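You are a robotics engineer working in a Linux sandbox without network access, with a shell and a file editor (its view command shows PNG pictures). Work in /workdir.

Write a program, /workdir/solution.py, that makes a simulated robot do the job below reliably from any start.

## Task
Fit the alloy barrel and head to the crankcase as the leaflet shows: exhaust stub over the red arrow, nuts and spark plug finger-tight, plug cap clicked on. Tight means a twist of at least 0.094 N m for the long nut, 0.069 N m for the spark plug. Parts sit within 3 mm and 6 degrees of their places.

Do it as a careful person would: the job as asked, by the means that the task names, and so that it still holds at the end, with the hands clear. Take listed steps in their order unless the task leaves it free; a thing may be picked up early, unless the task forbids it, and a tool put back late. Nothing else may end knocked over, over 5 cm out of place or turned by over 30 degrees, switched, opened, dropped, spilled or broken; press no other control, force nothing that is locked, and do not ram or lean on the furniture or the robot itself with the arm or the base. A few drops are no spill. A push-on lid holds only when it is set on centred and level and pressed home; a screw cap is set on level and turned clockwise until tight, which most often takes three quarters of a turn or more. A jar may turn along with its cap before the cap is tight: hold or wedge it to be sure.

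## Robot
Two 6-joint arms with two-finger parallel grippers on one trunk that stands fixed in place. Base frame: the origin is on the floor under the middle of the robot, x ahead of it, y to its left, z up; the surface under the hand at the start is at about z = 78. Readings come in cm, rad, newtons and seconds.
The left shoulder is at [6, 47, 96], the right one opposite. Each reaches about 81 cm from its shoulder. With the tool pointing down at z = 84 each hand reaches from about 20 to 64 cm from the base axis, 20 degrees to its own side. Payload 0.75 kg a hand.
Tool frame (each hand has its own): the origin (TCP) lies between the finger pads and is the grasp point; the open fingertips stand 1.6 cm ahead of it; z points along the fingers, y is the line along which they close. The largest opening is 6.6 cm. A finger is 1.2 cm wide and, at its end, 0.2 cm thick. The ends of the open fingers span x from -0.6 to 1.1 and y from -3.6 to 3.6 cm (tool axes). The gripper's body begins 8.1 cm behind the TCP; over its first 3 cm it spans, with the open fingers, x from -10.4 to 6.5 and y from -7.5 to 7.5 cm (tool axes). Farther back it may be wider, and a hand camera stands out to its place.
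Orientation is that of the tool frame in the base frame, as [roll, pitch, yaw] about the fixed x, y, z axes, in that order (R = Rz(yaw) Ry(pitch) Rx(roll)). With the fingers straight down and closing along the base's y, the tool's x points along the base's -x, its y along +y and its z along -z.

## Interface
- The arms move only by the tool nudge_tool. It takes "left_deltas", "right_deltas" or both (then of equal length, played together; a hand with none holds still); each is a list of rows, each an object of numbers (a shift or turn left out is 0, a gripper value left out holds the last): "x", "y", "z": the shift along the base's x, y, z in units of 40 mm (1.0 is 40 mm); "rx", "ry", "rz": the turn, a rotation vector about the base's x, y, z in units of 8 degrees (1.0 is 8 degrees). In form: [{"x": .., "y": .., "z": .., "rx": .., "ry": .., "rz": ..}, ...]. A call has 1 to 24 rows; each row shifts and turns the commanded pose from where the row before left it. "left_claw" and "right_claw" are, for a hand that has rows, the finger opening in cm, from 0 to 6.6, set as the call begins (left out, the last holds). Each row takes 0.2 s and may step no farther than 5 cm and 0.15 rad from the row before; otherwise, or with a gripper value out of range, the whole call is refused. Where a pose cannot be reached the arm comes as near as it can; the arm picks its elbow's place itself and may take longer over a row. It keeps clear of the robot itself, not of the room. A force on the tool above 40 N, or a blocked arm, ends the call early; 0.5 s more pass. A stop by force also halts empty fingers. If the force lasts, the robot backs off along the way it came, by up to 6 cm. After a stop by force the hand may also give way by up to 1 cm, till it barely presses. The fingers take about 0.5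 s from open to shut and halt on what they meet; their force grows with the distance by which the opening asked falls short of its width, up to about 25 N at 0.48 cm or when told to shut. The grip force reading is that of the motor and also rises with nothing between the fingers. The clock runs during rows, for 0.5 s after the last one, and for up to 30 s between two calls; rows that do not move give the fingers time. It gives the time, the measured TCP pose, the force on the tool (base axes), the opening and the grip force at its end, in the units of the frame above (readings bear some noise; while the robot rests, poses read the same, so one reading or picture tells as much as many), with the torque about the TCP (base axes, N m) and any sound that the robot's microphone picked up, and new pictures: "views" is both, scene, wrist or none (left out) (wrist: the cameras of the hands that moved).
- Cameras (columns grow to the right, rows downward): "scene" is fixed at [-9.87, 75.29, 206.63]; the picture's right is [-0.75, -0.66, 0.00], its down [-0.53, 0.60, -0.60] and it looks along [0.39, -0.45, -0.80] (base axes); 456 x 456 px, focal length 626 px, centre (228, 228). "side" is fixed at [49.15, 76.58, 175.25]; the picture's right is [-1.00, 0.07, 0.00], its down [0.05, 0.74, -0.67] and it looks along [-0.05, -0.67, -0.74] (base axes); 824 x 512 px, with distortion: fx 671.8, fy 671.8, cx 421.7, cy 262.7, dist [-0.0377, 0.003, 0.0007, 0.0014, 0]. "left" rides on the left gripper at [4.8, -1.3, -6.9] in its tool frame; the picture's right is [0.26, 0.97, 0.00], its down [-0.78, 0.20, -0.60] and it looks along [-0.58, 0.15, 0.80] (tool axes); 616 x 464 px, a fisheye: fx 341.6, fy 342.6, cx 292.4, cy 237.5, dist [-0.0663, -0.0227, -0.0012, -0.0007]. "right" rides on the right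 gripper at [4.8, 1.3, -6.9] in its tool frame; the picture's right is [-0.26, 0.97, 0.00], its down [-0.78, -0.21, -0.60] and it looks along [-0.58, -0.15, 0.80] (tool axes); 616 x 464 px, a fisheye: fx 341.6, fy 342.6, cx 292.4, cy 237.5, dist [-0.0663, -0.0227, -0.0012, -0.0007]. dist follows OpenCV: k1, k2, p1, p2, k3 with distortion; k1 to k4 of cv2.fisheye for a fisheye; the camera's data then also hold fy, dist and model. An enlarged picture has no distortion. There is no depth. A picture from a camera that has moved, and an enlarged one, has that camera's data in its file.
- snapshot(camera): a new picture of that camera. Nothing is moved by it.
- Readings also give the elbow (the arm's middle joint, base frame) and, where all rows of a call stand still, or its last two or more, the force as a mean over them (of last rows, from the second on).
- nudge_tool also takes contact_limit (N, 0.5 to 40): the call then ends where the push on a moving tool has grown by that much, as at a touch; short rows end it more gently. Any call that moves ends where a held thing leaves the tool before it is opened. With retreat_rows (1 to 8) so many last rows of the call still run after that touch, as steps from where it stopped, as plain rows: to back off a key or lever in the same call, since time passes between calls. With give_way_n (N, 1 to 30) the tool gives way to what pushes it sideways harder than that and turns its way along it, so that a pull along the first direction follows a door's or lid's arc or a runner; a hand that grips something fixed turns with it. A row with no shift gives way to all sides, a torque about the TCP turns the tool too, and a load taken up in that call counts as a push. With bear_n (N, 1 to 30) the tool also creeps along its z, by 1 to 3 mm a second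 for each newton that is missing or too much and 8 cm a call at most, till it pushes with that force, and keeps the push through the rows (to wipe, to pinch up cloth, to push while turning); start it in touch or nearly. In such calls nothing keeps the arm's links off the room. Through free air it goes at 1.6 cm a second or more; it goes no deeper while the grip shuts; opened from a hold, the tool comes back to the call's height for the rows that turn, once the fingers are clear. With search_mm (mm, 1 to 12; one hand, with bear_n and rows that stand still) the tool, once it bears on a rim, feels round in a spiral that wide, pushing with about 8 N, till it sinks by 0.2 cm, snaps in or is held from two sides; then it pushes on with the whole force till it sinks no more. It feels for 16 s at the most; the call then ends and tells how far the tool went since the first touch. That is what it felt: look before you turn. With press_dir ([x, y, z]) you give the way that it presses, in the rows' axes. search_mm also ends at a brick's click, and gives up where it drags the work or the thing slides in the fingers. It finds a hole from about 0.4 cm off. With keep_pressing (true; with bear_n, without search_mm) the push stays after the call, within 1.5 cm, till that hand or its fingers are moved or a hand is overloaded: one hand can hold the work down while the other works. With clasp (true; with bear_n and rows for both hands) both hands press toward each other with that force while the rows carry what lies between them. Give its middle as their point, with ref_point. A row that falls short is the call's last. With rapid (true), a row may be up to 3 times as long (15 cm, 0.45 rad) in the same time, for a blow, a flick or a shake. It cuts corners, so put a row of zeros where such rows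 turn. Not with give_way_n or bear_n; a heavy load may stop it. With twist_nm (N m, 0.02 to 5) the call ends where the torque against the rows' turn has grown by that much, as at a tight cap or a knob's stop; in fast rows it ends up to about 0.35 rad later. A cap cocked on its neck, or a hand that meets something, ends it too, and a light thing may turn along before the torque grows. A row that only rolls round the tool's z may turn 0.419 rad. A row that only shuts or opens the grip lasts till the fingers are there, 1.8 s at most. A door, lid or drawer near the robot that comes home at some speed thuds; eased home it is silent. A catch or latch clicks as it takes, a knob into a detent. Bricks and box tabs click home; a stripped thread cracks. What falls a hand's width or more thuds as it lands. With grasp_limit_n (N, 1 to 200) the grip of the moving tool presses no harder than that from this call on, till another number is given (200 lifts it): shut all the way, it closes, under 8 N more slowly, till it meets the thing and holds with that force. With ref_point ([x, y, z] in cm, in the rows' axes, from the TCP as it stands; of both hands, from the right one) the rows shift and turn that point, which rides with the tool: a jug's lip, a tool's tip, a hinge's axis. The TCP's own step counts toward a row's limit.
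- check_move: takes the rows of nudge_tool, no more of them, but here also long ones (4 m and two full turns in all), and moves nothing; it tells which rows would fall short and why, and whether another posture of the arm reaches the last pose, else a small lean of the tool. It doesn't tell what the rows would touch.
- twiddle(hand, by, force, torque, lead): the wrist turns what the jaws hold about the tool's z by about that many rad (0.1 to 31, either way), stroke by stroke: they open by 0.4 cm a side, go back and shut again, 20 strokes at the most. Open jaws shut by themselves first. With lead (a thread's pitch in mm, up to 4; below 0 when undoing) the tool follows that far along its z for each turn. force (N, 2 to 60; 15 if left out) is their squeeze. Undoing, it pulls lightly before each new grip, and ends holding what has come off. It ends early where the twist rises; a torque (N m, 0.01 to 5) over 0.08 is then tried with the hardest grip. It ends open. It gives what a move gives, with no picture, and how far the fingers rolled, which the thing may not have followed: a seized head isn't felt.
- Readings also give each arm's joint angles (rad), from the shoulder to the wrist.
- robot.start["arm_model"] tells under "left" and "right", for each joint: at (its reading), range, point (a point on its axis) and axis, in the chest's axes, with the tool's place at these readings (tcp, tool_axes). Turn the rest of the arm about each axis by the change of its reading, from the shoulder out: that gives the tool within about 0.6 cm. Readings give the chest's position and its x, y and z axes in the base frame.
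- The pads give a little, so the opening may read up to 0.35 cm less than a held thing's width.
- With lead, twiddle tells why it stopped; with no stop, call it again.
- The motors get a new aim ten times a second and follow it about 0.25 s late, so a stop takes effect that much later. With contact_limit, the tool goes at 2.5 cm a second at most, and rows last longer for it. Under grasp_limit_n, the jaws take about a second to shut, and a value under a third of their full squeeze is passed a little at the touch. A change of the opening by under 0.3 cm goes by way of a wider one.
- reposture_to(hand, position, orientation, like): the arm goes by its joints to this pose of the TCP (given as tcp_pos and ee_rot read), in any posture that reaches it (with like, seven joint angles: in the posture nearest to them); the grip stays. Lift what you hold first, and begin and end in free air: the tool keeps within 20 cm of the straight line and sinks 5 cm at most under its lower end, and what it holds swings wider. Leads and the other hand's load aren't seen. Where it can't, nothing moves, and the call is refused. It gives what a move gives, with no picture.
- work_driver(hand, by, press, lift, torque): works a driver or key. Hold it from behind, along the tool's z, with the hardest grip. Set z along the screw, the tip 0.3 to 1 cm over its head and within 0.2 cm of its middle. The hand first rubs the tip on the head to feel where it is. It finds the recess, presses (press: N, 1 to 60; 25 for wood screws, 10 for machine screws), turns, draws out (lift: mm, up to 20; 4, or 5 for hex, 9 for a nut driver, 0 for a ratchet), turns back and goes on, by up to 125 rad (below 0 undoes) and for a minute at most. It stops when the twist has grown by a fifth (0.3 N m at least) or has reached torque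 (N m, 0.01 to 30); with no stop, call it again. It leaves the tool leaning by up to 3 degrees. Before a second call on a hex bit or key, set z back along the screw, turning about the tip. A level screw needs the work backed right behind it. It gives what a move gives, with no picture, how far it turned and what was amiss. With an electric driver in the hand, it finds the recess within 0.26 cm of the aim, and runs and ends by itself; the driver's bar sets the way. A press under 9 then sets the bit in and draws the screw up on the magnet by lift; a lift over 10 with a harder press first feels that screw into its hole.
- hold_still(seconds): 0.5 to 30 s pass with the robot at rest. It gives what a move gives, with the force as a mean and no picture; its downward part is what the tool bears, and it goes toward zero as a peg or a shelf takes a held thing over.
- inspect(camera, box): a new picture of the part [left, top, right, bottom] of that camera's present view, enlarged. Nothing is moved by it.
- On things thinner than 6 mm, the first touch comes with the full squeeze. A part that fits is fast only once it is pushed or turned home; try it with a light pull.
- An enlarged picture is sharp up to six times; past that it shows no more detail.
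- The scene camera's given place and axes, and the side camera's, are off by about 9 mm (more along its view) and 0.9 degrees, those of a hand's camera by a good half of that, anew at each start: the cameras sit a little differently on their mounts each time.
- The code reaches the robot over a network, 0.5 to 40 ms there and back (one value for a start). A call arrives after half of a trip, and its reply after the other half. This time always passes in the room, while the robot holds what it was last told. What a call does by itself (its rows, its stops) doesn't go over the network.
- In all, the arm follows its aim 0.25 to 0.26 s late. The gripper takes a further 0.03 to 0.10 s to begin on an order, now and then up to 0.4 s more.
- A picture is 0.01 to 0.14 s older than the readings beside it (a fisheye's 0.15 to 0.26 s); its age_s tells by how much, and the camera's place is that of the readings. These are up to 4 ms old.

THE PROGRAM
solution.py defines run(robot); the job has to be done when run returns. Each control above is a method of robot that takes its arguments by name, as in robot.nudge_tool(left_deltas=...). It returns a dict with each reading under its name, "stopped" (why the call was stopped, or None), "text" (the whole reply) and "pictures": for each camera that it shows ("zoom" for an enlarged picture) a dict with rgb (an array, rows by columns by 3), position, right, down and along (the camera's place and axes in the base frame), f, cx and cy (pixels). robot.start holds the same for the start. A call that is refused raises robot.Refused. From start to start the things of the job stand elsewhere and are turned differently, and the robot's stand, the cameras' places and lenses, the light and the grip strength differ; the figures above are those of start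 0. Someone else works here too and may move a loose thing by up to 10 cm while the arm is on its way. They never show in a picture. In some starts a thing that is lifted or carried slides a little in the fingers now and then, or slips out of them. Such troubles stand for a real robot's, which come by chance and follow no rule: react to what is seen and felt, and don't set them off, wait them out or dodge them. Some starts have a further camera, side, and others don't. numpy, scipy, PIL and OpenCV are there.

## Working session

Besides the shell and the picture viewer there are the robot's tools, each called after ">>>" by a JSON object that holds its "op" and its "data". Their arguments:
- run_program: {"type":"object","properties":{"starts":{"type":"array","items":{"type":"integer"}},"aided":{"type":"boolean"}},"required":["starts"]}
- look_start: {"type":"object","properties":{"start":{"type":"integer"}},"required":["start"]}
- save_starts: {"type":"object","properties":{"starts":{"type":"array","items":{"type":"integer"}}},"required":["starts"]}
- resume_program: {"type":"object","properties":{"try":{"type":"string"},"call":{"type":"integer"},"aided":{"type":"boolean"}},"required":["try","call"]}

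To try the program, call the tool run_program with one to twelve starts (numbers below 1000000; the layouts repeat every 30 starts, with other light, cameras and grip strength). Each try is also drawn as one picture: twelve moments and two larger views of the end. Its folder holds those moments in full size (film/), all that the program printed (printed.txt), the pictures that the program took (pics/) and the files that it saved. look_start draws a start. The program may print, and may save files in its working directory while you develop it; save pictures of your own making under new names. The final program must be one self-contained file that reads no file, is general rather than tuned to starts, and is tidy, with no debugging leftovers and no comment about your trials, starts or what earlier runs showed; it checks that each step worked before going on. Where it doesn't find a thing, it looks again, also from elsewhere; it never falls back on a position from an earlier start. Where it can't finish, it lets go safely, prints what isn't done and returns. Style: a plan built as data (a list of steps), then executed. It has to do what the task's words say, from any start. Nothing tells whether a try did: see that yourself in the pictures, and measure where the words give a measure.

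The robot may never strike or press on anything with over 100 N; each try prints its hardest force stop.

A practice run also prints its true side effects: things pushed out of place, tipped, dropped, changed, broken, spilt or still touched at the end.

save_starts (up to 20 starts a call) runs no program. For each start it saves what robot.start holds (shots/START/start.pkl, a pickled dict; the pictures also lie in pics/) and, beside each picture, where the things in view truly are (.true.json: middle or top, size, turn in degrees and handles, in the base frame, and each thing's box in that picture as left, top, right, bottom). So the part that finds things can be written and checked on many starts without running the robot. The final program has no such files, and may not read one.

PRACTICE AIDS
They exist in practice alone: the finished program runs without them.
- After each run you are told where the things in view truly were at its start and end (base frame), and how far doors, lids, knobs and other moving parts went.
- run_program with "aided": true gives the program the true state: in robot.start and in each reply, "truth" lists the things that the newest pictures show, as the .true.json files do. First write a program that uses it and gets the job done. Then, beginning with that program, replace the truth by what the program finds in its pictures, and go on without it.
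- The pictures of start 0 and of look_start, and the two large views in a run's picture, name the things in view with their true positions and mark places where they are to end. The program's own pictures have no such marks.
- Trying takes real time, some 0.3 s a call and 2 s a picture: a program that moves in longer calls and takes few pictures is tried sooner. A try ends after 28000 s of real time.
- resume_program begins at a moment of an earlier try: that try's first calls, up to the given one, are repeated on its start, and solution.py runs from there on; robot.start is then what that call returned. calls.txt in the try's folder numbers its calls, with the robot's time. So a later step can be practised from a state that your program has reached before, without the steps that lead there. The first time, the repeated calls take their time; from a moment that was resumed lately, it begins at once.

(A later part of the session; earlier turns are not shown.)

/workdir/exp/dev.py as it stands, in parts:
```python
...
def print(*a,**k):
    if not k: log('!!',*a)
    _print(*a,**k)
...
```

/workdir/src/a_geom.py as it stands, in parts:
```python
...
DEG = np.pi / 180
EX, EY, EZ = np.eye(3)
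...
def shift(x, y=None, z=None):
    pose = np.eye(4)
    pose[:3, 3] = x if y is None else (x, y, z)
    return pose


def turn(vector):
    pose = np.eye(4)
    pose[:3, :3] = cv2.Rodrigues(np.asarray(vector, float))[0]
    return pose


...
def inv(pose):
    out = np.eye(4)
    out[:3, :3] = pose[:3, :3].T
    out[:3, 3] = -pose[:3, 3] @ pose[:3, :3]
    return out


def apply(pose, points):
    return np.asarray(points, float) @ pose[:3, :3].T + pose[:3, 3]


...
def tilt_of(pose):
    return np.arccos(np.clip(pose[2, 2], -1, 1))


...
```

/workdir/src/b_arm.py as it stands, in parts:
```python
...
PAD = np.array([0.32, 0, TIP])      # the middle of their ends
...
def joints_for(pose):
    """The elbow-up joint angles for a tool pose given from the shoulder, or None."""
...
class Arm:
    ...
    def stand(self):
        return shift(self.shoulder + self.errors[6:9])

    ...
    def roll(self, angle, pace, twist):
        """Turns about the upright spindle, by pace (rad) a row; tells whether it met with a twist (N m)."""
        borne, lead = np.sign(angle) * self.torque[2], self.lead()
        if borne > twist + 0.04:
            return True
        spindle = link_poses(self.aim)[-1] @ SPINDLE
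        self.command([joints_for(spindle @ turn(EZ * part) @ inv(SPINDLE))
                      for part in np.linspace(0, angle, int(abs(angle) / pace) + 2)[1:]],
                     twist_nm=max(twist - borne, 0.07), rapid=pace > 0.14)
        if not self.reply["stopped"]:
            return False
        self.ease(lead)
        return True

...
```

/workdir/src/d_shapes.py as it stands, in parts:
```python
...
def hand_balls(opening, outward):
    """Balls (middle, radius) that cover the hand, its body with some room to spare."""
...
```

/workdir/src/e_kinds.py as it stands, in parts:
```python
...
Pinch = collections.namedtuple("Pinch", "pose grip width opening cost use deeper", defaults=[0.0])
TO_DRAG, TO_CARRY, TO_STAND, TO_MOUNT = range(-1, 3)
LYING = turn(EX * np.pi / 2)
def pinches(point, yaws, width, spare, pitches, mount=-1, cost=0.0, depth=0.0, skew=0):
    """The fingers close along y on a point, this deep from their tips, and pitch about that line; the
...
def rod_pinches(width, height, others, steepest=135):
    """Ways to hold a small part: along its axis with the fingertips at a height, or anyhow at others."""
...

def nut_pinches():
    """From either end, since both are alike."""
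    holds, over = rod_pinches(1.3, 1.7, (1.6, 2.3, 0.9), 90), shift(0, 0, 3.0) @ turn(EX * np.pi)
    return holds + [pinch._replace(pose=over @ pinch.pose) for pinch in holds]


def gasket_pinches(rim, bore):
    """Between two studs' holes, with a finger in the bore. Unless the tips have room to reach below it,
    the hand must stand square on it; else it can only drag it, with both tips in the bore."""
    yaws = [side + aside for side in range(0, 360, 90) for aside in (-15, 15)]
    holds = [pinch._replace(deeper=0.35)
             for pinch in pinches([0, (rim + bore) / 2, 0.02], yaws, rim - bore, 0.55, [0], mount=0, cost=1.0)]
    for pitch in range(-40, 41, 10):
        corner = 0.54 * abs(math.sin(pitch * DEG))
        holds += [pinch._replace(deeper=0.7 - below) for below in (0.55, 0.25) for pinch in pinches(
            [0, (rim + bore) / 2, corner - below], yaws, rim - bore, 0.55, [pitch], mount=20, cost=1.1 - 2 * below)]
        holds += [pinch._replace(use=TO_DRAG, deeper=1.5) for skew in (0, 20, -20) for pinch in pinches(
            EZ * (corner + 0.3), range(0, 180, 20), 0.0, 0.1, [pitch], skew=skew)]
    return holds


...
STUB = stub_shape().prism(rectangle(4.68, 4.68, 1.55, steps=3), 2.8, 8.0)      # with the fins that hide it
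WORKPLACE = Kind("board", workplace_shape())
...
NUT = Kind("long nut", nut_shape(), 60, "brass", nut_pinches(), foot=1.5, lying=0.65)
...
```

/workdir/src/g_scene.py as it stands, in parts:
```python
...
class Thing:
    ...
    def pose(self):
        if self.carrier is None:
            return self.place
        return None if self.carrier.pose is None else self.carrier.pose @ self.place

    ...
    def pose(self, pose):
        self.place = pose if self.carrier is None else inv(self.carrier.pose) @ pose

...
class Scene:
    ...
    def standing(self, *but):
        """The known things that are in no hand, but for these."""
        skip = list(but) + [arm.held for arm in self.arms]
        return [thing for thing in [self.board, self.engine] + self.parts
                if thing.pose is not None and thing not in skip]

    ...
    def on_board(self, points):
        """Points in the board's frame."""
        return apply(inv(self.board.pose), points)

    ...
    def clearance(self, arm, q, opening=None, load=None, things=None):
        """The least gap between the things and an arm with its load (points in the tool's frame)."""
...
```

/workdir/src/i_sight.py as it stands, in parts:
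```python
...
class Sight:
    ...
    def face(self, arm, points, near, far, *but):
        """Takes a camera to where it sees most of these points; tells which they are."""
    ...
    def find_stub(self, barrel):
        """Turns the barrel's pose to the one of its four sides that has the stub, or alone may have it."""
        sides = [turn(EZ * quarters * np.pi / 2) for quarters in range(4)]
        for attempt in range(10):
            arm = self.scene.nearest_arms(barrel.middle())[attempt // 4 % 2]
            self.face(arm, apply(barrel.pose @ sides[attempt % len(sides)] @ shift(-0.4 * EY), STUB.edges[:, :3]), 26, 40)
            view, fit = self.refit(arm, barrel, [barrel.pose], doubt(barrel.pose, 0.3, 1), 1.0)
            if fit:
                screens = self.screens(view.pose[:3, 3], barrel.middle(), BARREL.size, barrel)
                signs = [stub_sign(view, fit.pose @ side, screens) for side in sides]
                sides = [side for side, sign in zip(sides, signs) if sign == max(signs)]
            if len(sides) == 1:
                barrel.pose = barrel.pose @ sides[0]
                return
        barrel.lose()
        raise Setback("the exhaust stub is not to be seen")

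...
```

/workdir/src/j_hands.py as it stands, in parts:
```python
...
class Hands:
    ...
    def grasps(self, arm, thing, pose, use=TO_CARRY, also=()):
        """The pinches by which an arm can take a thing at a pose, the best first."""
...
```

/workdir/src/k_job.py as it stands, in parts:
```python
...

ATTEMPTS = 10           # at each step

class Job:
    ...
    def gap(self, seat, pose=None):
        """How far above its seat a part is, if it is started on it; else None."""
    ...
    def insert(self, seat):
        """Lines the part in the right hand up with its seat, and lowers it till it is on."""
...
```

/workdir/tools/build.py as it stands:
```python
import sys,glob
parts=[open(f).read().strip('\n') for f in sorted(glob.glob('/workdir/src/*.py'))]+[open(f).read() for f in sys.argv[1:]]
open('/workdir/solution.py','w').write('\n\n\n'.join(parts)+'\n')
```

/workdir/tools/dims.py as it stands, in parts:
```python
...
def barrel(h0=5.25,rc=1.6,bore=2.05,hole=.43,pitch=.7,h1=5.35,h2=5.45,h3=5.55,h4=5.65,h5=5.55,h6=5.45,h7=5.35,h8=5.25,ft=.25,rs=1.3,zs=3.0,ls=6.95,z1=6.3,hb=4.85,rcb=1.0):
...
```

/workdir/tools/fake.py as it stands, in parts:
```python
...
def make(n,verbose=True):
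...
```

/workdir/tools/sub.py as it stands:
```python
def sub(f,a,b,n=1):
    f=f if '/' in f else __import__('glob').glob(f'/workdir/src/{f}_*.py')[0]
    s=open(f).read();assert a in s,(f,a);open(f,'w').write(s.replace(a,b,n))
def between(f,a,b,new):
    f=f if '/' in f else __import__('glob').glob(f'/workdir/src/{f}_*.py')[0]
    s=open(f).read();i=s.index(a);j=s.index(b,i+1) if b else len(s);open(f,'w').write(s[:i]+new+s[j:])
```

```bash
cd /workdir && export OMP_NUM_THREADS=1 OPENBLAS_NUM_THREADS=1; cat > exp/q7.py <<'E'
import sys;sys.argv=sys.argv[:1]
exec(open('/workdir/tools/fake.py').read())
extra=[]
F=inv(NUT.rests[1])
for z in (0.5,0.75):
  extra+=[p._replace(pose=F@p.pose,grip=p.grip@inv(F),use=TO_CARRY) for p in pinches([0,0,z],(0,12,-12,24,-24,35,-35),3.1,0.6,np.arange(-55,56,5),cost=1.5+z)]
NUT.holds=NUT.holds+extra;NUT.pinches=Pinch(*map(np.array,zip(*NUT.holds)))
robot,job=make(23);sc=job.scene;H=job.hands
nut=[p for p in sc.parts if p.kind is NUT and tilt_of(p.pose)>1][0]
for name,hide in [('none',[]),('engine',[sc.engine]),('barrel',[sc.parts[2]]),('all',[sc.engine]+[p for p in sc.parts if p is not nut])]:
    ps=[h.pose for h in hide]
    for h in hide: h.pose=None
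    g=list(H.grasps(job.right,nut,nut.pose))
    print(name,len(g),[(round(180-tilt_of(nut.pose@p.pose)/DEG),float(round(p.cost,1)),p.width) for p in g[:8]]);G=g
    for h,p in zip(hide,ps): h.pose=p
for p in extra:
    T=nut.pose@p.pose
    if T[2,2]>-.4: continue
    q=joints_for(inv(job.right.stand())@T)
    if q is not None and abs(q[5])<1.5 and q[1]<1.22: print(round(180-tilt_of(T)/DEG),apply(T,PAD)[2].round(2),q.round(2),[(t.kind.name,float(round(c,2))) for t in sc.standing(nut) for c in [sc.clearance(job.right,q,p.opening,None,[t])] if c<3])
E
python3 exp/q7.py; grep -n "def hand_balls" -A22 src/d_shapes.py; grep -n "def workplace_shape" -A8 src/d_shapes.py;  grep -n "def fixtures_shape" -A14 src/d_shapes.py
```

```text
none 0 []
engine 1 [(45, 3.9, 1.3)]
barrel 0 []
all 1 [(45, 3.9, 1.3)]
55 78.5 [ 0.5   1.11  0.91  1.08  0.45 -1.34] [('board', -1.67), ('crankcase', 0.7), ('alloy barrel', -1.77)]
50 78.5 [ 0.51  1.13  0.82  0.79  0.52 -1.04] [('board', -0.75), ('crankcase', 0.79), ('alloy barrel', -0.58)]
45 78.5 [ 0.52  1.17  0.69  0.57  0.64 -0.82] [('board', -0.53), ('crankcase', 0.65), ('alloy barrel', 0.11)]
55 78.5 [ 0.57  1.05  1.02  1.    0.21 -1.12] [('board', -1.67), ('crankcase', 0.47), ('alloy barrel', -0.93)]
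50 78.5 [ 0.57  1.07  0.93  0.55  0.32 -0.66] [('board', -0.75), ('crankcase', 0.34), ('alloy barrel', -0.5)]
45 78.5 [ 0.58  1.1   0.82  0.33  0.47 -0.45] [('board', -0.36), ('crankcase', 0.45), ('alloy barrel', -0.09)]
40 78.5 [ 0.58  1.16  0.65  0.22  0.65 -0.33] [('board', -0.35), ('crankcase', 0.43), ('alloy barrel', 0.37)]
55 78.5 [ 0.63  1.04  1.05 -0.29  0.1   0.3 ] [('board', -1.67), ('crankcase', -0.12), ('alloy barrel', -1.71)]
50 78.5 [ 0.63  1.06  0.96 -0.1   0.25  0.12] [('board', -0.75), ('crankcase', -0.19), ('alloy barrel', -0.84)]
45 78.5 [ 0.63  1.09  0.84 -0.05  0.42  0.07] [('board', -0.23), ('crankcase', -0.04), ('alloy barrel', 0.12)]
40 78.5 [ 0.62  1.15  0.68 -0.03  0.62  0.05] [('board', -0.09), ('crankcase', -0.08), ('alloy barrel', 0.64)]
55 78.75 [ 0.45  1.22  0.68  1.    0.72 -1.36] [('board', -1.42), ('crankcase', 1.07), ('alloy barrel', -2.57)]
55 78.75 [ 0.5   1.1   0.91  1.08  0.45 -1.33] [('board', -1.42), ('crankcase', 0.77), ('alloy barrel', -1.52)]
50 78.75 [ 0.51  1.12  0.82  0.79  0.52 -1.04] [('board', -0.5), ('crankcase', 0.79), ('alloy barrel', -0.58)]
45 78.75 [ 0.52  1.16  0.69  0.57  0.64 -0.82] [('board', -0.3), ('crankcase', 0.65), ('alloy barrel', 0.11)]
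55 78.75 [ 0.57  1.05  1.02  0.99  0.22 -1.1 ] [('board', -1.42), ('crankcase', 0.47), ('alloy barrel', -0.93)]
50 78.75 [ 0.57  1.06  0.94  0.54  0.32 -0.66] [('board', -0.5), ('crankcase', 0.41), ('alloy barrel', -0.5)]
45 78.75 [ 0.58  1.1   0.82  0.33  0.47 -0.44] [('board', -0.3), ('crankcase', 0.5), ('alloy barrel', -0.09)]
40 78.75 [ 0.58  1.16  0.65  0.22  0.66 -0.33] [('board', -0.19), ('crankcase', 0.43), ('alloy barrel', 0.37)]
55 78.75 [ 0.63  1.04  1.05 -0.28  0.1   0.29] [('board', -1.42), ('crankcase', -0.12), ('alloy barrel', -1.63)]
50 78.75 [ 0.63  1.05  0.96 -0.1   0.26  0.12] [('board', -0.5), ('crankcase', -0.01), ('alloy barrel', -0.69)]
45 78.75 [ 0.63  1.09  0.84 -0.05  0.43  0.07] [('board', -0.1), ('crankcase', -0.01), ('alloy barrel', 0.25)]
40 78.75 [ 0.62  1.14  0.68 -0.03  0.62  0.05] [('board', -0.09), ('crankcase', -0.02), ('alloy barrel', 0.72)]
34:def hand_balls(opening, outward):
35-    """Balls (middle, radius) that cover the hand, its body with some room to spare."""
36-    balls = [[x, y, -10, 2.5] for x in (-1.6, 1.6) for y in np.linspace(-6, 6, 7)]
37-    balls += [[5.4, -1.4 * outward, -7.8, 2.2], [-8.2, 0, -13, 4.1], [-4.5, 0, -13, 2.6]]
38-    balls += [[0, 0, z, 4.0] for z in (-13.5, -17, -20)]
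39-    for depth in (0, 0.5, 1, 1.6, 2.3, 3.1, 4, 5, 6, 7, 8.3):
40-        a, b, c, d = finger_corners(opening, depth)
41-        count = int(norm(a - c) / 0.9) + 2
42-        for x, y, z in np.r_[np.linspace(a, c, count), np.linspace(b, d, count)]:
43-            balls += [[x, y, z, 0.04 * depth], [x, -y, z, 0.04 * depth]]
44-    return np.array(balls)
45-
46-
47-def plate(half, corner, z0, z1, bore=None):
48-    """A square plate with round corners and a hole for each stud."""
49-    shape = Shape(0.3).loop(rectangle(half, half, corner), z1)
50-    for stud in STUDS:
51-        shape.circle(0.39, z1, stud)
52-    if bore:
53-        shape.circle(bore, z1)
54-    return shape.prism(rectangle(half, half, corner, steps=3), z0, z1)
55-
56-
88:def workplace_shape():
89-    board, table = rectangle(*BOARD_HALF), rectangle(39, 82, centre=(21, 9))
90-    return fixtures_shape().loop(board, 0).prism(board, -2, 0).prism(table, -8, TABLE - BOARD_TOP)
91-
92-
93-def crankcase_shape():
94-    foot, deck = rectangle(*FOOT_HALF), rectangle(3.9, 3.9, 1.0)
95-    shape = Shape(0.35).loop(foot, PLATE_TOP).loop(foot, 0.22).prism(foot, 0.22, PLATE_TOP)
96-    shape.loop(np.array([[1.655, -4.74], [-1.655, -4.74], [0, -6.58]]), PLATE_TOP)
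74:def fixtures_shape():
75-    """What stands on and round the parts board, from the middle of the board's top."""
76-    shape = Shape(1.0)
77-    for x, y, radius, height in PEGS:
78-        shape.prism(ring(radius, 6, (x, y)), 0, height)
79-    for centre in RISERS:
80-        shape.prism(rectangle(1.9, 0.65, centre=centre), 0, RISER_HEIGHT)
81-    for xs, ys, top in [((-28, -3), (-73, -53), 13),      # vice
82-                        ((11, 32), (-65, -42), -0.6),     # rag
83-                        ((24, 60), (-73, 0), 22)]:        # tins and bottles
84-        shape.prism(np.array(list(itertools.product(xs, ys))), -2, top)
85-    return shape.solid(LEAFLET)
86-
87-
88-def workplace_shape():
```

```bash
cd /workdir && export OMP_NUM_THREADS=1 OPENBLAS_NUM_THREADS=1; cat > exp/q7.py <<'E'
import sys;sys.argv=sys.argv[:1]
exec(open('/workdir/tools/fake.py').read())
extra=[]
F=inv(NUT.rests[1])
for pitch in np.arange(-50,51,2.5):
  for z in (0.5,0.7):
    extra+=[p._replace(pose=F@p.pose,grip=p.grip@inv(F),use=TO_CARRY) for p in pinches([-pitch/70,0,z],(0,12,-12,22,-22,30,-30),3.1,0.45,[pitch],cost=3+z)]
NUT.holds=NUT.holds+extra;NUT.pinches=Pinch(*map(np.array,zip(*NUT.holds)))
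robot,job=make(23);sc=job.scene;H=job.hands
nut=[p for p in sc.parts if p.kind is NUT and tilt_of(p.pose)>1][0]
for name,hide in [('none',[]),('engine',[sc.engine]),('barrel',[sc.parts[2]]),('all',[sc.engine]+[p for p in sc.parts if p is not nut])]:
    ps=[h.pose for h in hide]
    for h in hide: h.pose=None
    g=list(H.grasps(job.right,nut,nut.pose))
    print(name,len(g),[(round(180-tilt_of(nut.pose@p.pose)/DEG),float(round(p.cost,1)),p.width) for p in g[:8]]);G=g
    for h,p in zip(hide,ps): h.pose=p
for p in extra:
    T=nut.pose@p.pose
    if T[2,2]>-.4: continue
    q=joints_for(inv(job.right.stand())@T)
    if q is not None and abs(q[5])<1.5 and q[1]<1.2 and T[2,2]<-.7: print(round(180-tilt_of(T)/DEG),apply(T,PAD).round(2),q.round(2),[(t.kind.name,float(round(c,2))) for t in sc.standing(nut) for c in [sc.clearance(job.right,q,p.opening,None,[t])] if c<3])
E
python3 exp/q7.py; grep -h -m1 "^\[.*\] \[array" runs/045_*/log.txt | cut -c1-200
```

```text
none 0 []
engine 1 [(45, 3.9, 1.3)]
barrel 0 []
all 1 [(45, 3.9, 1.3)]
45 [64.65 -5.54 78.5 ] [ 0.52  1.13  0.76  0.6   0.61 -0.86] [('board', -0.55), ('crankcase', 0.82), ('alloy barrel', -0.38)]
45 [64.56 -5.47 78.5 ] [ 0.56  1.08  0.87  0.41  0.46 -0.56] [('board', -0.55), ('crankcase', 0.63), ('alloy barrel', -0.63)]
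45 [64.5 -5.4 78.5] [ 0.6   1.06  0.9   0.15  0.4  -0.19] [('board', -0.55), ('crankcase', 0.45), ('alloy barrel', -0.4)]
45 [64.65 -5.54 78.7 ] [ 0.52  1.13  0.76  0.6   0.61 -0.86] [('board', -0.35), ('crankcase', 0.88), ('alloy barrel', -0.38)]
45 [64.56 -5.47 78.7 ] [ 0.56  1.07  0.87  0.41  0.46 -0.56] [('board', -0.35), ('crankcase', 0.63), ('alloy barrel', -0.63)]
45 [64.5 -5.4 78.7] [ 0.6   1.06  0.9   0.14  0.4  -0.19] [('board', -0.35), ('crankcase', 0.47), ('alloy barrel', -0.4)]
42 [64.67 -5.51 78.5 ] [ 0.52  1.16  0.68  0.51  0.68 -0.77] [('board', -0.49), ('crankcase', 0.79), ('alloy barrel', 0.01)]
42 [64.59 -5.44 78.5 ] [ 0.57  1.1   0.8   0.33  0.54 -0.48] [('board', -0.49), ('crankcase', 0.59), ('alloy barrel', -0.37)]
42 [64.53 -5.38 78.5 ] [ 0.6   1.08  0.83  0.11  0.49 -0.16] [('board', -0.49), ('crankcase', 0.41), ('alloy barrel', -0.13)]
42 [64.67 -5.51 78.7 ] [ 0.52  1.15  0.68  0.51  0.68 -0.76] [('board', -0.3), ('crankcase', 0.9), ('alloy barrel', 0.01)]
42 [64.59 -5.44 78.7 ] [ 0.57  1.1   0.8   0.33  0.55 -0.48] [('board', -0.29), ('crankcase', 0.59), ('alloy barrel', -0.37)]
42 [64.53 -5.38 78.7 ] [ 0.6   1.08  0.83  0.11  0.49 -0.16] [('board', -0.29), ('crankcase', 0.41), ('alloy barrel', -0.13)]
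40 [64.69 -5.48 78.5 ] [ 0.53  1.2   0.58  0.43  0.77 -0.68] [('board', -0.44), ('crankcase', 0.87), ('alloy barrel', 0.42)]
40 [64.61 -5.42 78.5 ] [ 0.57  1.13  0.71  0.27  0.63 -0.41] [('board', -0.44), ('crankcase', 0.68), ('alloy barrel', -0.07)]
40 [64.56 -5.36 78.5 ] [ 0.6   1.11  0.75  0.09  0.58 -0.13] [('board', -0.44), ('crankcase', 0.39), ('alloy barrel', 0.16)]
40 [64.69 -5.48 78.7 ] [ 0.53  1.19  0.58  0.43  0.77 -0.68] [('board', -0.28), ('crankcase', 0.93), ('alloy barrel', 0.42)]
40 [64.61 -5.42 78.7 ] [ 0.57  1.13  0.71  0.27  0.64 -0.41] [('board', -0.24), ('crankcase', 0.68), ('alloy barrel', -0.07)]
40 [64.56 -5.36 78.7 ] [ 0.6   1.11  0.75  0.09  0.59 -0.13] [('board', -0.24), ('crankcase', 0.39), ('alloy barrel', 0.16)]
38 [64.63 -5.39 78.5 ] [ 0.57  1.18  0.6   0.22  0.74 -0.36] [('board', -0.39), ('crankcase', 0.69), ('alloy barrel', 0.32)]
38 [64.58 -5.34 78.5 ] [ 0.6   1.15  0.65  0.07  0.69 -0.12] [('board', -0.39), ('crankcase', 0.38), ('alloy barrel', 0.46)]
38 [64.63 -5.39 78.7 ] [ 0.57  1.17  0.6   0.22  0.74 -0.36] [('board', -0.19), ('crankcase', 0.76), ('alloy barrel', 0.32)]
38 [64.58 -5.34 78.7 ] [ 0.6   1.15  0.65  0.07  0.69 -0.12] [('board', -0.19), ('crankcase', 0.47), ('alloy barrel', 0.46)]
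[102 161s] [array([-0.5,  0.1, -0. , -0.9,  1.7,  4.5]), array([-0.1, -0.1,  0.2, -0.8, -2.1,  0.9])] [ 53.93 -11.52  91.94] y-0.6 t0.0
[107 180s] [array([-0.1, -0.1,  0.3, -0.7, -0.8, -0.1]), array([ 0.1,  0.3, -0.3,  0. , -0.9,  4. ])] [44.44 -6.08 91.93] y-0.1 t0.0
[106 161s] [array([ 0.2, -0.2, -1. ,  2.1, -1.3, -0.9]), array([ 1.2, -0.5,  0.7, -2.3,  0.9, -4.8])] [49.1   4.47 91.96] y0.7 t0.0
[106 172s] [array([-0.4,  0.3, -0.1,  0.4,  0. ,  1.5]), array([ 0.5,  0.2, -0.6, -1.8, -0. , -1.6])] [47.8   2.55 91.94] y-0.0 t0.0
[103 164s] [array([-1.2, -0.3, -0. ,  3.5,  0.7,  1.1]), array([-0.3,  0. , -0.1,  0.5, -1.6,  3.8])] [49.14  4.   91.94] y-0.1 t0.0
[116 181s] [array([ 0.1,  0.2,  0. , -3.1,  1.6,  1.8]), array([ 0.1,  0.3, -0.5, -3.8, -2.3, -6.5])] [49.03  3.08 91.94] y-0.8 t0.0
[106 176s] [array([ 0.7, -0.2,  0.3, -1.6, -0.9, -1.7]), array([-0. ,  0.1,  0.3,  1.7,  1.2,  1.2])] [43.46 -7.81 91.94] y-0.3 t0.0
[111 193s] [array([ 0.7,  0.3, -0.7, -1.7, -2.6,  0.9]), array([ 1. ,  0. ,  0. , -2.2, -0.5, -2.5])] [49.38  1.4  91.94] y-0.1 t0.0
[106 178s] [array([ 0.5,  0.4, -0.5, -0.4, -2.6,  0.9]), array([ 0.6,  0.1,  0.2,  0.1,  0.2, -2.3])] [49.17  3.04 91.95] y1.1 t0.0
[113 202s] [array([ 0.2,  0.1, -0.1, -2.7, -0.5, -2. ]), array([-0. ,  0.2, -0.1, -0.7, -2.5, -3. ])] [54.61 -1.55 91.95] y-0.6 t0.0
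[103 171s] [array([-0.9,  0.1,  0.4,  1. ,  2.8,  3.1]), array([-0.8,  0.2, -0.7,  1.2, -0.1, -2.5])] [ 48.44 -16.19  91.95] y-0.5 t0.0
[109 196s] [array([-0.7,  0.1, -0.2,  3.1, -2. ,  2.4]), array([ 0.2,  0.2, -0.5,  1. , -0.1,  0.8])] [44.6  -5.54 91.94] y0.6 t0.0
```

```bash
cd /workdir && export OMP_NUM_THREADS=1 OPENBLAS_NUM_THREADS=1; sed -i 's#-pitch/70#pitch/70#' exp/q7.py; python3 exp/q7.py
```

```text
none 1 [(42, 4.0, 3.1)]
engine 2 [(42, 4.0, 3.1), (45, 3.9, 1.3)]
barrel 1 [(42, 4.0, 3.1)]
all 2 [(42, 4.0, 3.1), (45, 3.9, 1.3)]
45 [65.44 -4.53 78.5 ] [ 0.57  1.15  0.73  0.36  0.53 -0.49] [('board', -0.23), ('crankcase', 0.33), ('alloy barrel', 0.46)]
45 [65.5 -4.6 78.5] [ 0.6   1.13  0.77  0.12  0.47 -0.16] [('board', -0.23), ('crankcase', 0.11), ('alloy barrel', 0.57)]
45 [65.44 -4.53 78.7 ] [ 0.57  1.14  0.73  0.36  0.53 -0.49] [('board', -0.03), ('crankcase', 0.33), ('alloy barrel', 0.46)]
45 [65.5 -4.6 78.7] [ 0.6   1.12  0.77  0.12  0.47 -0.16] [('board', -0.03), ('crankcase', 0.11), ('alloy barrel', 0.57)]
42 [65.41 -4.56 78.5 ] [ 0.57  1.18  0.65  0.29  0.61 -0.43] [('board', -0.15), ('crankcase', 0.3), ('alloy barrel', 0.74)]
42 [65.47 -4.62 78.5 ] [ 0.6   1.15  0.69  0.1   0.56 -0.14] [('board', -0.15), ('crankcase', 0.09), ('alloy barrel', 0.79)]
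42 [65.41 -4.56 78.7 ] [ 0.57  1.17  0.65  0.29  0.62 -0.42] [('board', 0.05), ('crankcase', 0.3), ('alloy barrel', 0.74)]
42 [65.47 -4.62 78.7 ] [ 0.6   1.15  0.69  0.1   0.56 -0.14] [('board', 0.05), ('crankcase', 0.09), ('alloy barrel', 0.79)]
40 [65.44 -4.64 78.5 ] [ 0.6   1.19  0.59  0.08  0.66 -0.12] [('board', -0.08), ('crankcase', 0.07), ('alloy barrel', 0.99)]
40 [65.44 -4.64 78.7 ] [ 0.6   1.19  0.59  0.08  0.67 -0.12] [('board', 0.12), ('crankcase', 0.07), ('alloy barrel', 0.99)]
```

```bash
cd /workdir && export OMP_NUM_THREADS=1 OPENBLAS_NUM_THREADS=1; python3 - <<'E'
import sys;sys.path.insert(0,'tools');from sub import *
between('e','def nut_pinches','def gasket_pinches','''def nut_pinches():
    """From either end, since both are alike; or, as a last resort where it lies, by its two ends."""
    holds, over = rod_pinches(1.3, 1.7, (1.6, 2.3, 0.9), 90), shift(0, 0, 3.0) @ turn(EX * np.pi)
    holds += [pinch._replace(pose=over @ pinch.pose) for pinch in holds]
    lying = LYING @ shift(0, 0, -1.5)
    for pitch in range(-48, 49, 4):
        holds += [pinch._replace(pose=inv(lying) @ pinch.pose, grip=pinch.grip @ lying, use=TO_CARRY, deeper=0.55)
                  for yaw in (0, 11, -11, 22, -22)
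                  for pinch in pinches([pitch / 140, 0, 0.35], [yaw], 3.1, 0.5, [pitch], cost=3 + abs(yaw) / 40)]
    return holds


''')
sub('b','twist_nm=max(twist - borne, 0.07)','twist_nm=float(np.clip(twist - borne, 0.07, twist + 0.05))')
sub('k','ATTEMPTS = 10 ','ATTEMPTS = 15 ')
sub('i','''            self.face(arm, apply(barrel.pose @ sides[attempt % len(sides)] @ shift(-0.4 * EY), STUB.edges[:, :3]), 26, 40)
''','''            side = barrel.pose @ sides[attempt % len(sides)] @ shift(-0.4 * EY)
            self.face(arm, apply(side, STUB.edges[:, :3]), 26, 40)
''')
E
python3 tools/build.py; python3 tools/lint.py; python3 tools/fake.py 23; python3 tools/fake.py 0; cat tools/sub.py; cat tools/rolls.sh
```

```text
unknown attrs ['Refused', 'equations', 'inspect', 'nudge_tool', 'reduceat', 'reposture_to', 'setter', 'start', 'suppress']
long lines []
23 FAIL run a long nut down: neither hand can get at the long nut cpu 19 calls 353 t 534 R:barrel(60,-24)L10>(43,-44) R:head(42,-16)L0>(53,-58) R:nut(40,-25)L0>(49,-34) L:nut(42,7)L0>(38,0) R:crankc(54,4)L38>(53,-5) R:crankc(52,-4)L30>(51,-13) R:crankc(50,-13)L30>(43,-18) R:crankc(45,-19)L30>(43,-20) L:gasket(41,22)L10>(48,-2)FLAT R:gasket(48,-2)L0! R:barrel(43,-44)L0! L:gasket(55,21)L10>(48,-1)FLAT R:gasket(48,-1)L0! R:head(53,-58)L0! R:nut(49,-34)L0 R:nut(38,0)L0 L:nut(34,10)L8>(38,-5) R:nut(38,-5)L0
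0 ok cpu 15 calls 542 t 789 R:barrel(59,-28)L0>(43,-56) R:head(42,-37)L0>(55,-50) R:crankc(59,-11)L30>(58,-20) R:crankc(57,-19)L30>(55,-28) R:crankc(55,-28)L30>(48,-31) R:gasket(46,6)L20! R:barrel(43,-56)L0! L:gasket(60,6)L30>(47,-6)^ R:gasket(47,-6)L0! R:head(55,-50)L0! R:nut(38,-14)L0 R:nut(39,-4)L45>(48,-48) R:nut(48,-48)L0 R:nut(68,-13)L45>(58,-46) R:nut(58,-46)L0 L:nut(64,14)L30>(43,-5) R:nut(43,-5)L0 L:plug(55,20)L15>(43,-5) R:plug(43,-5)L0 L:cap(45,16)L30>(49,-7) R:cap(49,-7)L0!
def sub(f,a,b,n=1):
    f=f if '/' in f else __import__('glob').glob(f'/workdir/src/{f}_*.py')[0]
    s=open(f).read();assert a in s,(f,a);open(f,'w').write(s.replace(a,b,n))
def between(f,a,b,new):
    f=f if '/' in f else __import__('glob').glob(f'/workdir/src/{f}_*.py')[0]
    s=open(f).read();i=s.index(a);j=s.index(b,i+1) if b else len(s);open(f,'w').write(s[:i]+new+s[j:])
grep -E 'STEP|roll|!!' /workdir/runs/$1/log.txt | sed -E 's/^\[[0-9]+ [0-9]+s\] +//; s/roll //; s/ lag /L/; s/Mz /M/; s/w /w/; s/tip /t/; s/!! Setback.*/!!/; s/ cpu.*//' | tr '\n' '|' | sed 's/STEP/\nSTEP/g' | grep "${2:-tighten}"
```

```bash
cd /workdir && export OMP_NUM_THREADS=1 OPENBLAS_NUM_THREADS=1; cat > exp/q7.py <<'E'
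import sys;sys.argv=sys.argv[:1]
exec(open('/workdir/tools/fake.py').read())
robot,job=make(23);sc=job.scene;H=job.hands
nut=[p for p in sc.parts if p.kind is NUT and tilt_of(p.pose)>1][0]
for name,hide in [('none',[]),('engine',[sc.engine]),('barrel',[sc.parts[2]]),('all',[sc.engine]+[p for p in sc.parts if p is not nut])]:
    ps=[h.pose for h in hide]
    for h in hide: h.pose=None
    g=list(H.grasps(job.right,nut,nut.pose))
    print(name,len(g),[(round(180-tilt_of(nut.pose@p.pose)/DEG),float(round(p.cost,1)),p.width) for p in g[:8]]);G=g
    for h,p in zip(hide,ps): h.pose=p
for p in NUT.holds:
    T=nut.pose@p.pose
    if T[2,2]>-.4 or p.width<3: continue
    q=joints_for(inv(job.right.stand())@T)
    if q is not None and abs(q[5])<1.5 and q[1]<1.2: print(round(180-tilt_of(T)/DEG),apply(T,PAD).round(2),q.round(2),[(t.kind.name,float(round(c,2))) for t in sc.standing(nut) for c in [sc.clearance(job.right,q,p.opening,None,[t])] if c<3],[float(round(sc.clearance(job.right,joints_for(inv(job.right.stand())@shift(0,0,z)@T),p.opening,None,[sc.engine]),2)) for z in (1,2,3)])
E
python3 exp/q7.py
```

```text
none 0 []
engine 1 [(45, 3.9, 1.3)]
barrel 0 []
all 1 [(45, 3.9, 1.3)]
48 [65.18 -4.71 79.  ] [ 0.52  1.15  0.72  0.68  0.6  -0.93] [('board', -0.11), ('crankcase', 0.84), ('alloy barrel', -0.18)] [1.0, 1.11, 1.8]
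48 [65.23 -4.75 79.  ] [ 0.56  1.09  0.85  0.48  0.42 -0.61] [('board', -0.1), ('crankcase', 0.59), ('alloy barrel', -0.19)] [0.7, 1.09, 1.8]
44 [65.17 -4.73 79.  ] [ 0.53  1.2   0.6   0.52  0.71 -0.78] [('board', -0.03), ('crankcase', 0.9), ('alloy barrel', 0.37)] [1.1, 1.21, 1.88]
44 [65.21 -4.77 79.  ] [ 0.57  1.13  0.74  0.34  0.55 -0.47] [('board', -0.03), ('crankcase', 0.52), ('alloy barrel', 0.27)] [0.67, 1.21, 1.88]
40 [65.19 -4.79 79.  ] [ 0.57  1.19  0.59  0.25  0.7  -0.38] [('board', 0.06), ('crankcase', 0.64), ('alloy barrel', 0.76)] [0.75, 1.33, 1.97]
```

```bash
cd /workdir && export OMP_NUM_THREADS=1 OPENBLAS_NUM_THREADS=1; cat >> exp/q7.py <<'E'
    if q is not None and abs(q[5])<1.5 and q[1]<1.2:
        B=hand_balls(4.1,-1);W=apply(T,B[:,:3]);g=WORKPLACE.bulk.gap(sc.on_board(W))-B[:,3];k=np.argsort(g)[:3];print(np.c_[B[k],W[k],g[k]].round(2))
E
python3 exp/q7.py | tail -9; sed -n 1,33p src/d_shapes.py
```

```text
 [ 1.05  2.16  0.6   0.04 62.69 -4.62 79.21  0.15]]
44 [65.21 -4.77 79.  ] [ 0.57  1.13  0.74  0.34  0.55 -0.47] [('board', -0.03), ('crankcase', 0.52), ('alloy barrel', 0.27)] [0.67, 1.21, 1.88]
[[ 1.05  2.67  0.6   0.04 62.43 -3.84 79.21 -0.03]
 [ 1.05  2.16  0.6   0.04 62.81 -4.19 79.21  0.27]
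 [ 1.16  2.22  0.    0.06 62.42 -4.51 79.57  0.3 ]]
40 [65.19 -4.79 79.  ] [ 0.57  1.19  0.59  0.25  0.7  -0.38] [('board', 0.06), ('crankcase', 0.64), ('alloy barrel', 0.76)] [0.75, 1.33, 1.97]
[[ 1.05  2.67  0.6   0.04 62.42 -3.85 79.3   0.06]
 [ 1.05  2.16  0.6   0.04 62.8  -4.2  79.3   0.26]
 [ 0.95  2.44  1.1   0.02 62.86 -3.71 78.98  0.34]]
# ---------------------------------------------------------------- shapes of the hand and the parts

TABLE, BOARD_TOP = 78.0, 79.2
BOARD_HALF = np.array([13.5, 31.5])
PEGS = [(-9, y, 0.3, 0.9) for y in (-7.5, -2.5, 2.5, 7.5)] + [(-5, 27.5, 0.6, 1.2), (4.5, 27.5, 1.35, 1.4)]
RISERS = [(-7.8, 14.5), (-7.8, 20.5), (6, 14.2), (6, 19.8)]
RISER_HEIGHT = 0.8
GASKET_RESTS = np.array([(-7.8, 17.5), (6, 17), (-6.6, -5), (-6.6, 0), (-6.6, 5)])     # on risers, or two pegs
LEAFLET = np.array([[x, y, z] for x, z in ((16, -1.2), (24.4, 25.5), (35, -1.2)) for y in (0, 48)])
FOOT_HALF = np.array([7.46, 6.77])
STUDS = rectangle(2.8, 2.8)
PLATE_TOP, DECK, STUD_TOP = 1.09, 10.75, 20.1


def finger_corners(opening, depth):
    """The four corners of one finger's cross-section, this far behind its tip."""
    inner, outer = 0.106 * depth, min(0.165 + 0.458 * depth, 2.1 + 0.106 * depth)
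    back, front = max(-0.15 - 0.369 * depth, -2.8), 0.856 + 0.192 * depth + 0.5 * (depth > 5.5)
    return np.array([[x, opening / 2 + y, TIP - depth] for x in (back, front) for y in (inner, outer)])


def fingers(opening):
    shape = Shape(0.12)
    for mirror in ([1, 1, 1], [1, -1, 1]):
        tip, middle, knee, root = (finger_corners(opening, d) * mirror for d in (0, 4, 5, 7.5))
        shape.solid(np.r_[tip, knee]).solid(np.r_[knee, root])
        shape.line(tip[0], tip[2]).line(tip[1], tip[3]).line(tip[2], tip[3])
        for k in (0, 3):
            shape.line(tip[k], middle[k])
    return shape


@functools.lru_cache(64)
```

```bash
cd /workdir && export OMP_NUM_THREADS=1 OPENBLAS_NUM_THREADS=1; python3 - <<'E'
import sys;sys.path.insert(0,'tools');from sub import *
sub('e','''    for pitch in range(-48, 49, 4):
        holds += [pinch._replace(pose=inv(lying) @ pinch.pose, grip=pinch.grip @ lying, use=TO_CARRY, deeper=0.55)
                  for yaw in (0, 11, -11, 22, -22)
                  for pinch in pinches([pitch / 140, 0, 0.35], [yaw], 3.1, 0.5, [pitch], cost=3 + abs(yaw) / 40)]
''','''    for pitch, yaw in itertools.product(range(-48, 49, 3), range(-24, 25, 6)):
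        holds += [pinch._replace(pose=inv(lying) @ pinch.pose, grip=pinch.grip @ lying, use=TO_CARRY, deeper=0.55)
                  for pinch in pinches([pitch / 90, 0, 0.35], [yaw], 3.1, 0.45, [pitch], cost=3 + abs(yaw) / 40)]
''')
E
python3 tools/build.py; python3 exp/q7.py | head -4; python3 tools/fake.py 23
```

```text
none 2 [(42, 3.9, 3.1), (45, 3.9, 3.1)]
engine 3 [(42, 3.9, 3.1), (45, 3.9, 3.1), (45, 3.9, 1.3)]
barrel 3 [(42, 3.9, 3.1), (45, 3.9, 3.1), (48, 3.9, 3.1)]
all 4 [(42, 3.9, 3.1), (45, 3.9, 3.1), (45, 3.9, 1.3), (48, 3.9, 3.1)]
23 ok cpu 24 calls 621 t 903 R:barrel(60,-24)L10>(43,-44) R:head(42,-16)L0>(53,-58) R:nut(40,-25)L0>(49,-34) L:nut(42,7)L0>(38,0) R:nut(65,-5)L42>(55,-31)_ R:crankc(54,4)L38>(53,-5) R:crankc(52,-4)L30>(51,-13) R:crankc(50,-13)L30>(43,-18) R:crankc(45,-19)L30>(43,-20) L:gasket(41,22)L10>(48,-2)FLAT R:gasket(48,-2)L0! R:barrel(43,-44)L0! L:gasket(55,21)L10>(48,-1)FLAT R:gasket(48,-1)L0! R:head(53,-58)L0! R:nut(49,-34)L0 R:nut(55,-31)L45>(55,-31) R:nut(55,-31)L0 R:nut(38,0)L0 L:nut(34,10)L8>(38,-5) R:nut(38,-5)L0 L:plug(41,12)L15>(43,-5) R:plug(43,-5)L0 L:cap(40,32)L15>(43,-5) R:cap(43,-5)L0!
```

```bash
cd /workdir && ls runs/045_start420 | grep -v "^o_\|^ck_" ; cat runs/045_start420/printed.txt | head -30; bash tools/rolls.sh 045_start420; bash tools/rolls.sh 045_start447
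```

```text
calls.txt
film
film.png
log.txt
pics
printed.txt
solution.py
views.pkl
DONE
STEP 11 tighten a long nut|-1.14>-1.05 L-15 M0.04/0.02 w2.44 t21.33|-1.05>-0.36 L-15 M0.0/0.04 w1.36 t21.35|-0.36>0.33 L-15 M0.04/0.08 w1.36 t21.31|0.33>1.02 L-12 M0.08/0.09 w1.35 t21.35|-1.04>-0.59 STOPL5 M0.01/-0.06 w1.23 t21.28|-0.59>-0.41 STOPL8 M-0.06/-0.01 w1.26 t21.56|
STEP 12 tighten a long nut|-1.11>-1.05 L9 M-0.03/0.03 w2.44 t21.14|-1.05>-0.36 L9 M-0.01/0.04 w1.38 t21.13|-0.36>0.33 L9 M0.04/0.03 w1.36 t21.11|0.33>0.90 STOPL13 M0.03/0.01 w1.22 t21.11|-1.06>-0.95 STOPL18 M0.09/0.2 w1.25 t21.12|
STEP 13 tighten a long nut|-1.04>-0.37 L8 M0.02/0.02 w1.36 t21.21|-0.37>0.33 L6 M0.02/0.02 w1.36 t21.19|0.33>1.02 L3 M0.02/-0.05 w1.27 t21.2|-1.06>-0.72 STOPL0 M-0.09/-0.07 w1.2 t21.12|-0.72>-0.67 STOPL10 M-0.07/-0.15 w1.2 t21.12|
STEP 14 tighten a long nut|-1.21>-1.06 L4 M-0.03/-0.02 w2.43 t21.15|-1.05>-0.37 L8 M0.04/0.03 w1.41 t21.16|-0.37>0.32 L14 M0.03/0.08 w1.4 t21.16|0.32>0.89 STOPL14 M0.08/0.07 w1.22 t21.2|-1.06>-1.03 STOPL11 M0.1/0.18 w1.22 t21.05|
STEP 15 tighten a long nut|-1.14>-1.05 L5 M0.04/0.03 w2.44 t21.13|-1.05>-0.39 STOPL6 M0.02/0.11 w1.2 t21.21|-0.39>-0.38 STOPL10 M0.11/0.06 w1.22 t21.27|
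STEP 16 tighten a long nut|-1.11>-1.05 L1 M-0.03/-0.03 w2.41 t21.21|-1.05>-0.80 STOPL1 M-0.02/0.02 w1.2 t21.25|-0.80>-0.76 STOPL6 M0.02/0.08 w1.21 t21.26|
STEP 17 tighten a long nut|-1.05>-0.59 STOPL7 M-0.07/0.11 w1.22 t21.3|-0.59>-0.59 STOPL10 M0.11/0.15 w1.22 t21.31|
STEP 18 tighten a long nut|-1.21>-1.06 L5 M0.02/0.01 w2.45 t21.17|-1.06>-1.00 STOPL12 M0.05/-0.05 w1.21 t21.11|-1.00>-0.93 STOPL12 M-0.05/0.14 w1.23 t21.13|
STEP 20 tighten the spark plug|-1.12>-1.05 L7 M-0.03/0.0 w2.66 t20.36|-1.05>-1.00 STOPL5 M0.02/-0.14 w1.71 t20.88|-1.00>-0.36 L54 M-0.14/0.42 w1.53 t20.93|-0.36>-0.36 STOPL54 M0.42/0.42 w1.53 t20.93|-0.36>-0.36 STOPL54 M0.42/0.42 w1.53 t20.93|
STEP 11 tighten a long nut|-1.04>-0.36 L23 M-0.01/0.03 w1.22 t21.18|-0.36>0.32 L27 M0.03/0.05 w1.22 t21.17|0.32>0.78 STOPL29 M0.05/0.07 w1.22 t21.17|-1.05>-1.02 STOPL23 M0.05/0.18 w1.29 t21.55|
STEP 12 tighten a long nut|-1.05>-0.36 L9 M0.0/0.04 w1.42 t21.11|-0.36>0.33 L4 M0.04/0.0 w1.42 t21.13|0.33>1.02 L9 M0.0/0.01 w1.42 t21.1|-1.04>-0.36 L8 M-0.04/0.06 w1.39 t21.49|-0.36>0.33 L8 M0.06/0.02 w1.39 t21.49|0.33>1.02 L11 M0.02/0.05 w1.39 t21.49|-1.04>-0.37 L10 M-0.04/0.02 w1.38 t21.46|-0.37>0.32 L14 M0.02/0.09 w1.24 t21.47|0.32>1.01 L18 M0.09/0.12 w1.24 t21.46|-1.05>-0.99 STOPL1 M0.01/-0.05 w1.23 t21.46|-0.99>-0.79 STOPL5 M-0.05/-0.07 w1.23 t21.47|
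STEP 13 tighten a long nut|-1.04>-0.36 L6 M-0.02/0.03 w1.36 t21.36|-0.36>0.32 L13 M0.03/0.03 w1.35 t21.37|0.32>0.84 STOPL18 M0.03/-0.06 w1.23 t21.38|-1.05>-1.01 STOPL15 M0.02/0.23 w1.3 t21.19|
STEP 14 tighten a long nut|-1.11>-1.05 L9 M0.0/0.01 w2.39 t21.23|-1.04>-0.36 L10 M-0.01/0.06 w1.38 t21.19|-0.36>0.33 L6 M0.06/0.0 w1.38 t21.19|0.33>1.02 L7 M0.0/0.01 w1.38 t21.19|-1.05>-0.37 L10 M-0.01/0.03 w1.4 t21.2|-0.37>0.32 L9 M0.03/0.0 w1.4 t21.16|0.32>1.02 L3 M0.0/0.02 w1.4 t21.17|-1.04>-0.36 L5 M-0.05/0.01 w1.41 t21.19|-0.36>0.33 L4 M0.01/0.03 w1.41 t21.19|0.33>1.01 L8 M0.03/0.0 w1.41 t21.16|-1.04>-0.37 L14 M-0.01/0.08 w1.36 t21.19|-0.37>0.23 STOPL15 M0.08/0.01 w1.23 t21.21|0.23>0.25 STOPL18 M0.01/-0.04 w1.23 t21.22|
STEP 15 tighten a long nut|-1.05>-0.37 L4 M0.02/0.02 w1.33 t21.28|-0.37>-0.10 STOPL6 M0.02/0.09 w1.27 t21.3|-0.10>-0.08 STOPL12 M0.09/0.06 w1.27 t21.34|
STEP 16 tighten a long nut|-1.04>-0.47 STOPL3 M-0.02/-0.01 w1.26 t21.34|-0.47>-0.42 STOPL5 M-0.01/0.01 w1.26 t21.35|
STEP 17 tighten a long nut|-1.06>-1.03 STOPL14 M0.05/0.11 w1.27 t21.26|-1.03>-1.01 STOPL16 M0.11/0.09 w1.28 t21.27|
STEP 18 tighten a long nut|-1.12>-1.05 L4 M0.03/0.03 w2.41 t21.1|-1.03>-0.62 STOPL3 M-0.02/0.03 w1.23 t21.54|-0.62>-0.60 STOPL9 M0.03/0.1 w1.22 t21.57|
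STEP 20 tighten the spark plug|-1.05>-1.02 STOPL9 M0.01/-0.05 w1.71 t20.53|-1.02>-0.36 L44 M-0.05/0.28 w1.46 t20.64|-0.36>-0.36 STOPL44 M0.28/0.28 w1.46 t20.64|-0.36>-0.36 STOPL44 M0.28/0.28 w1.46 t20.64|
```

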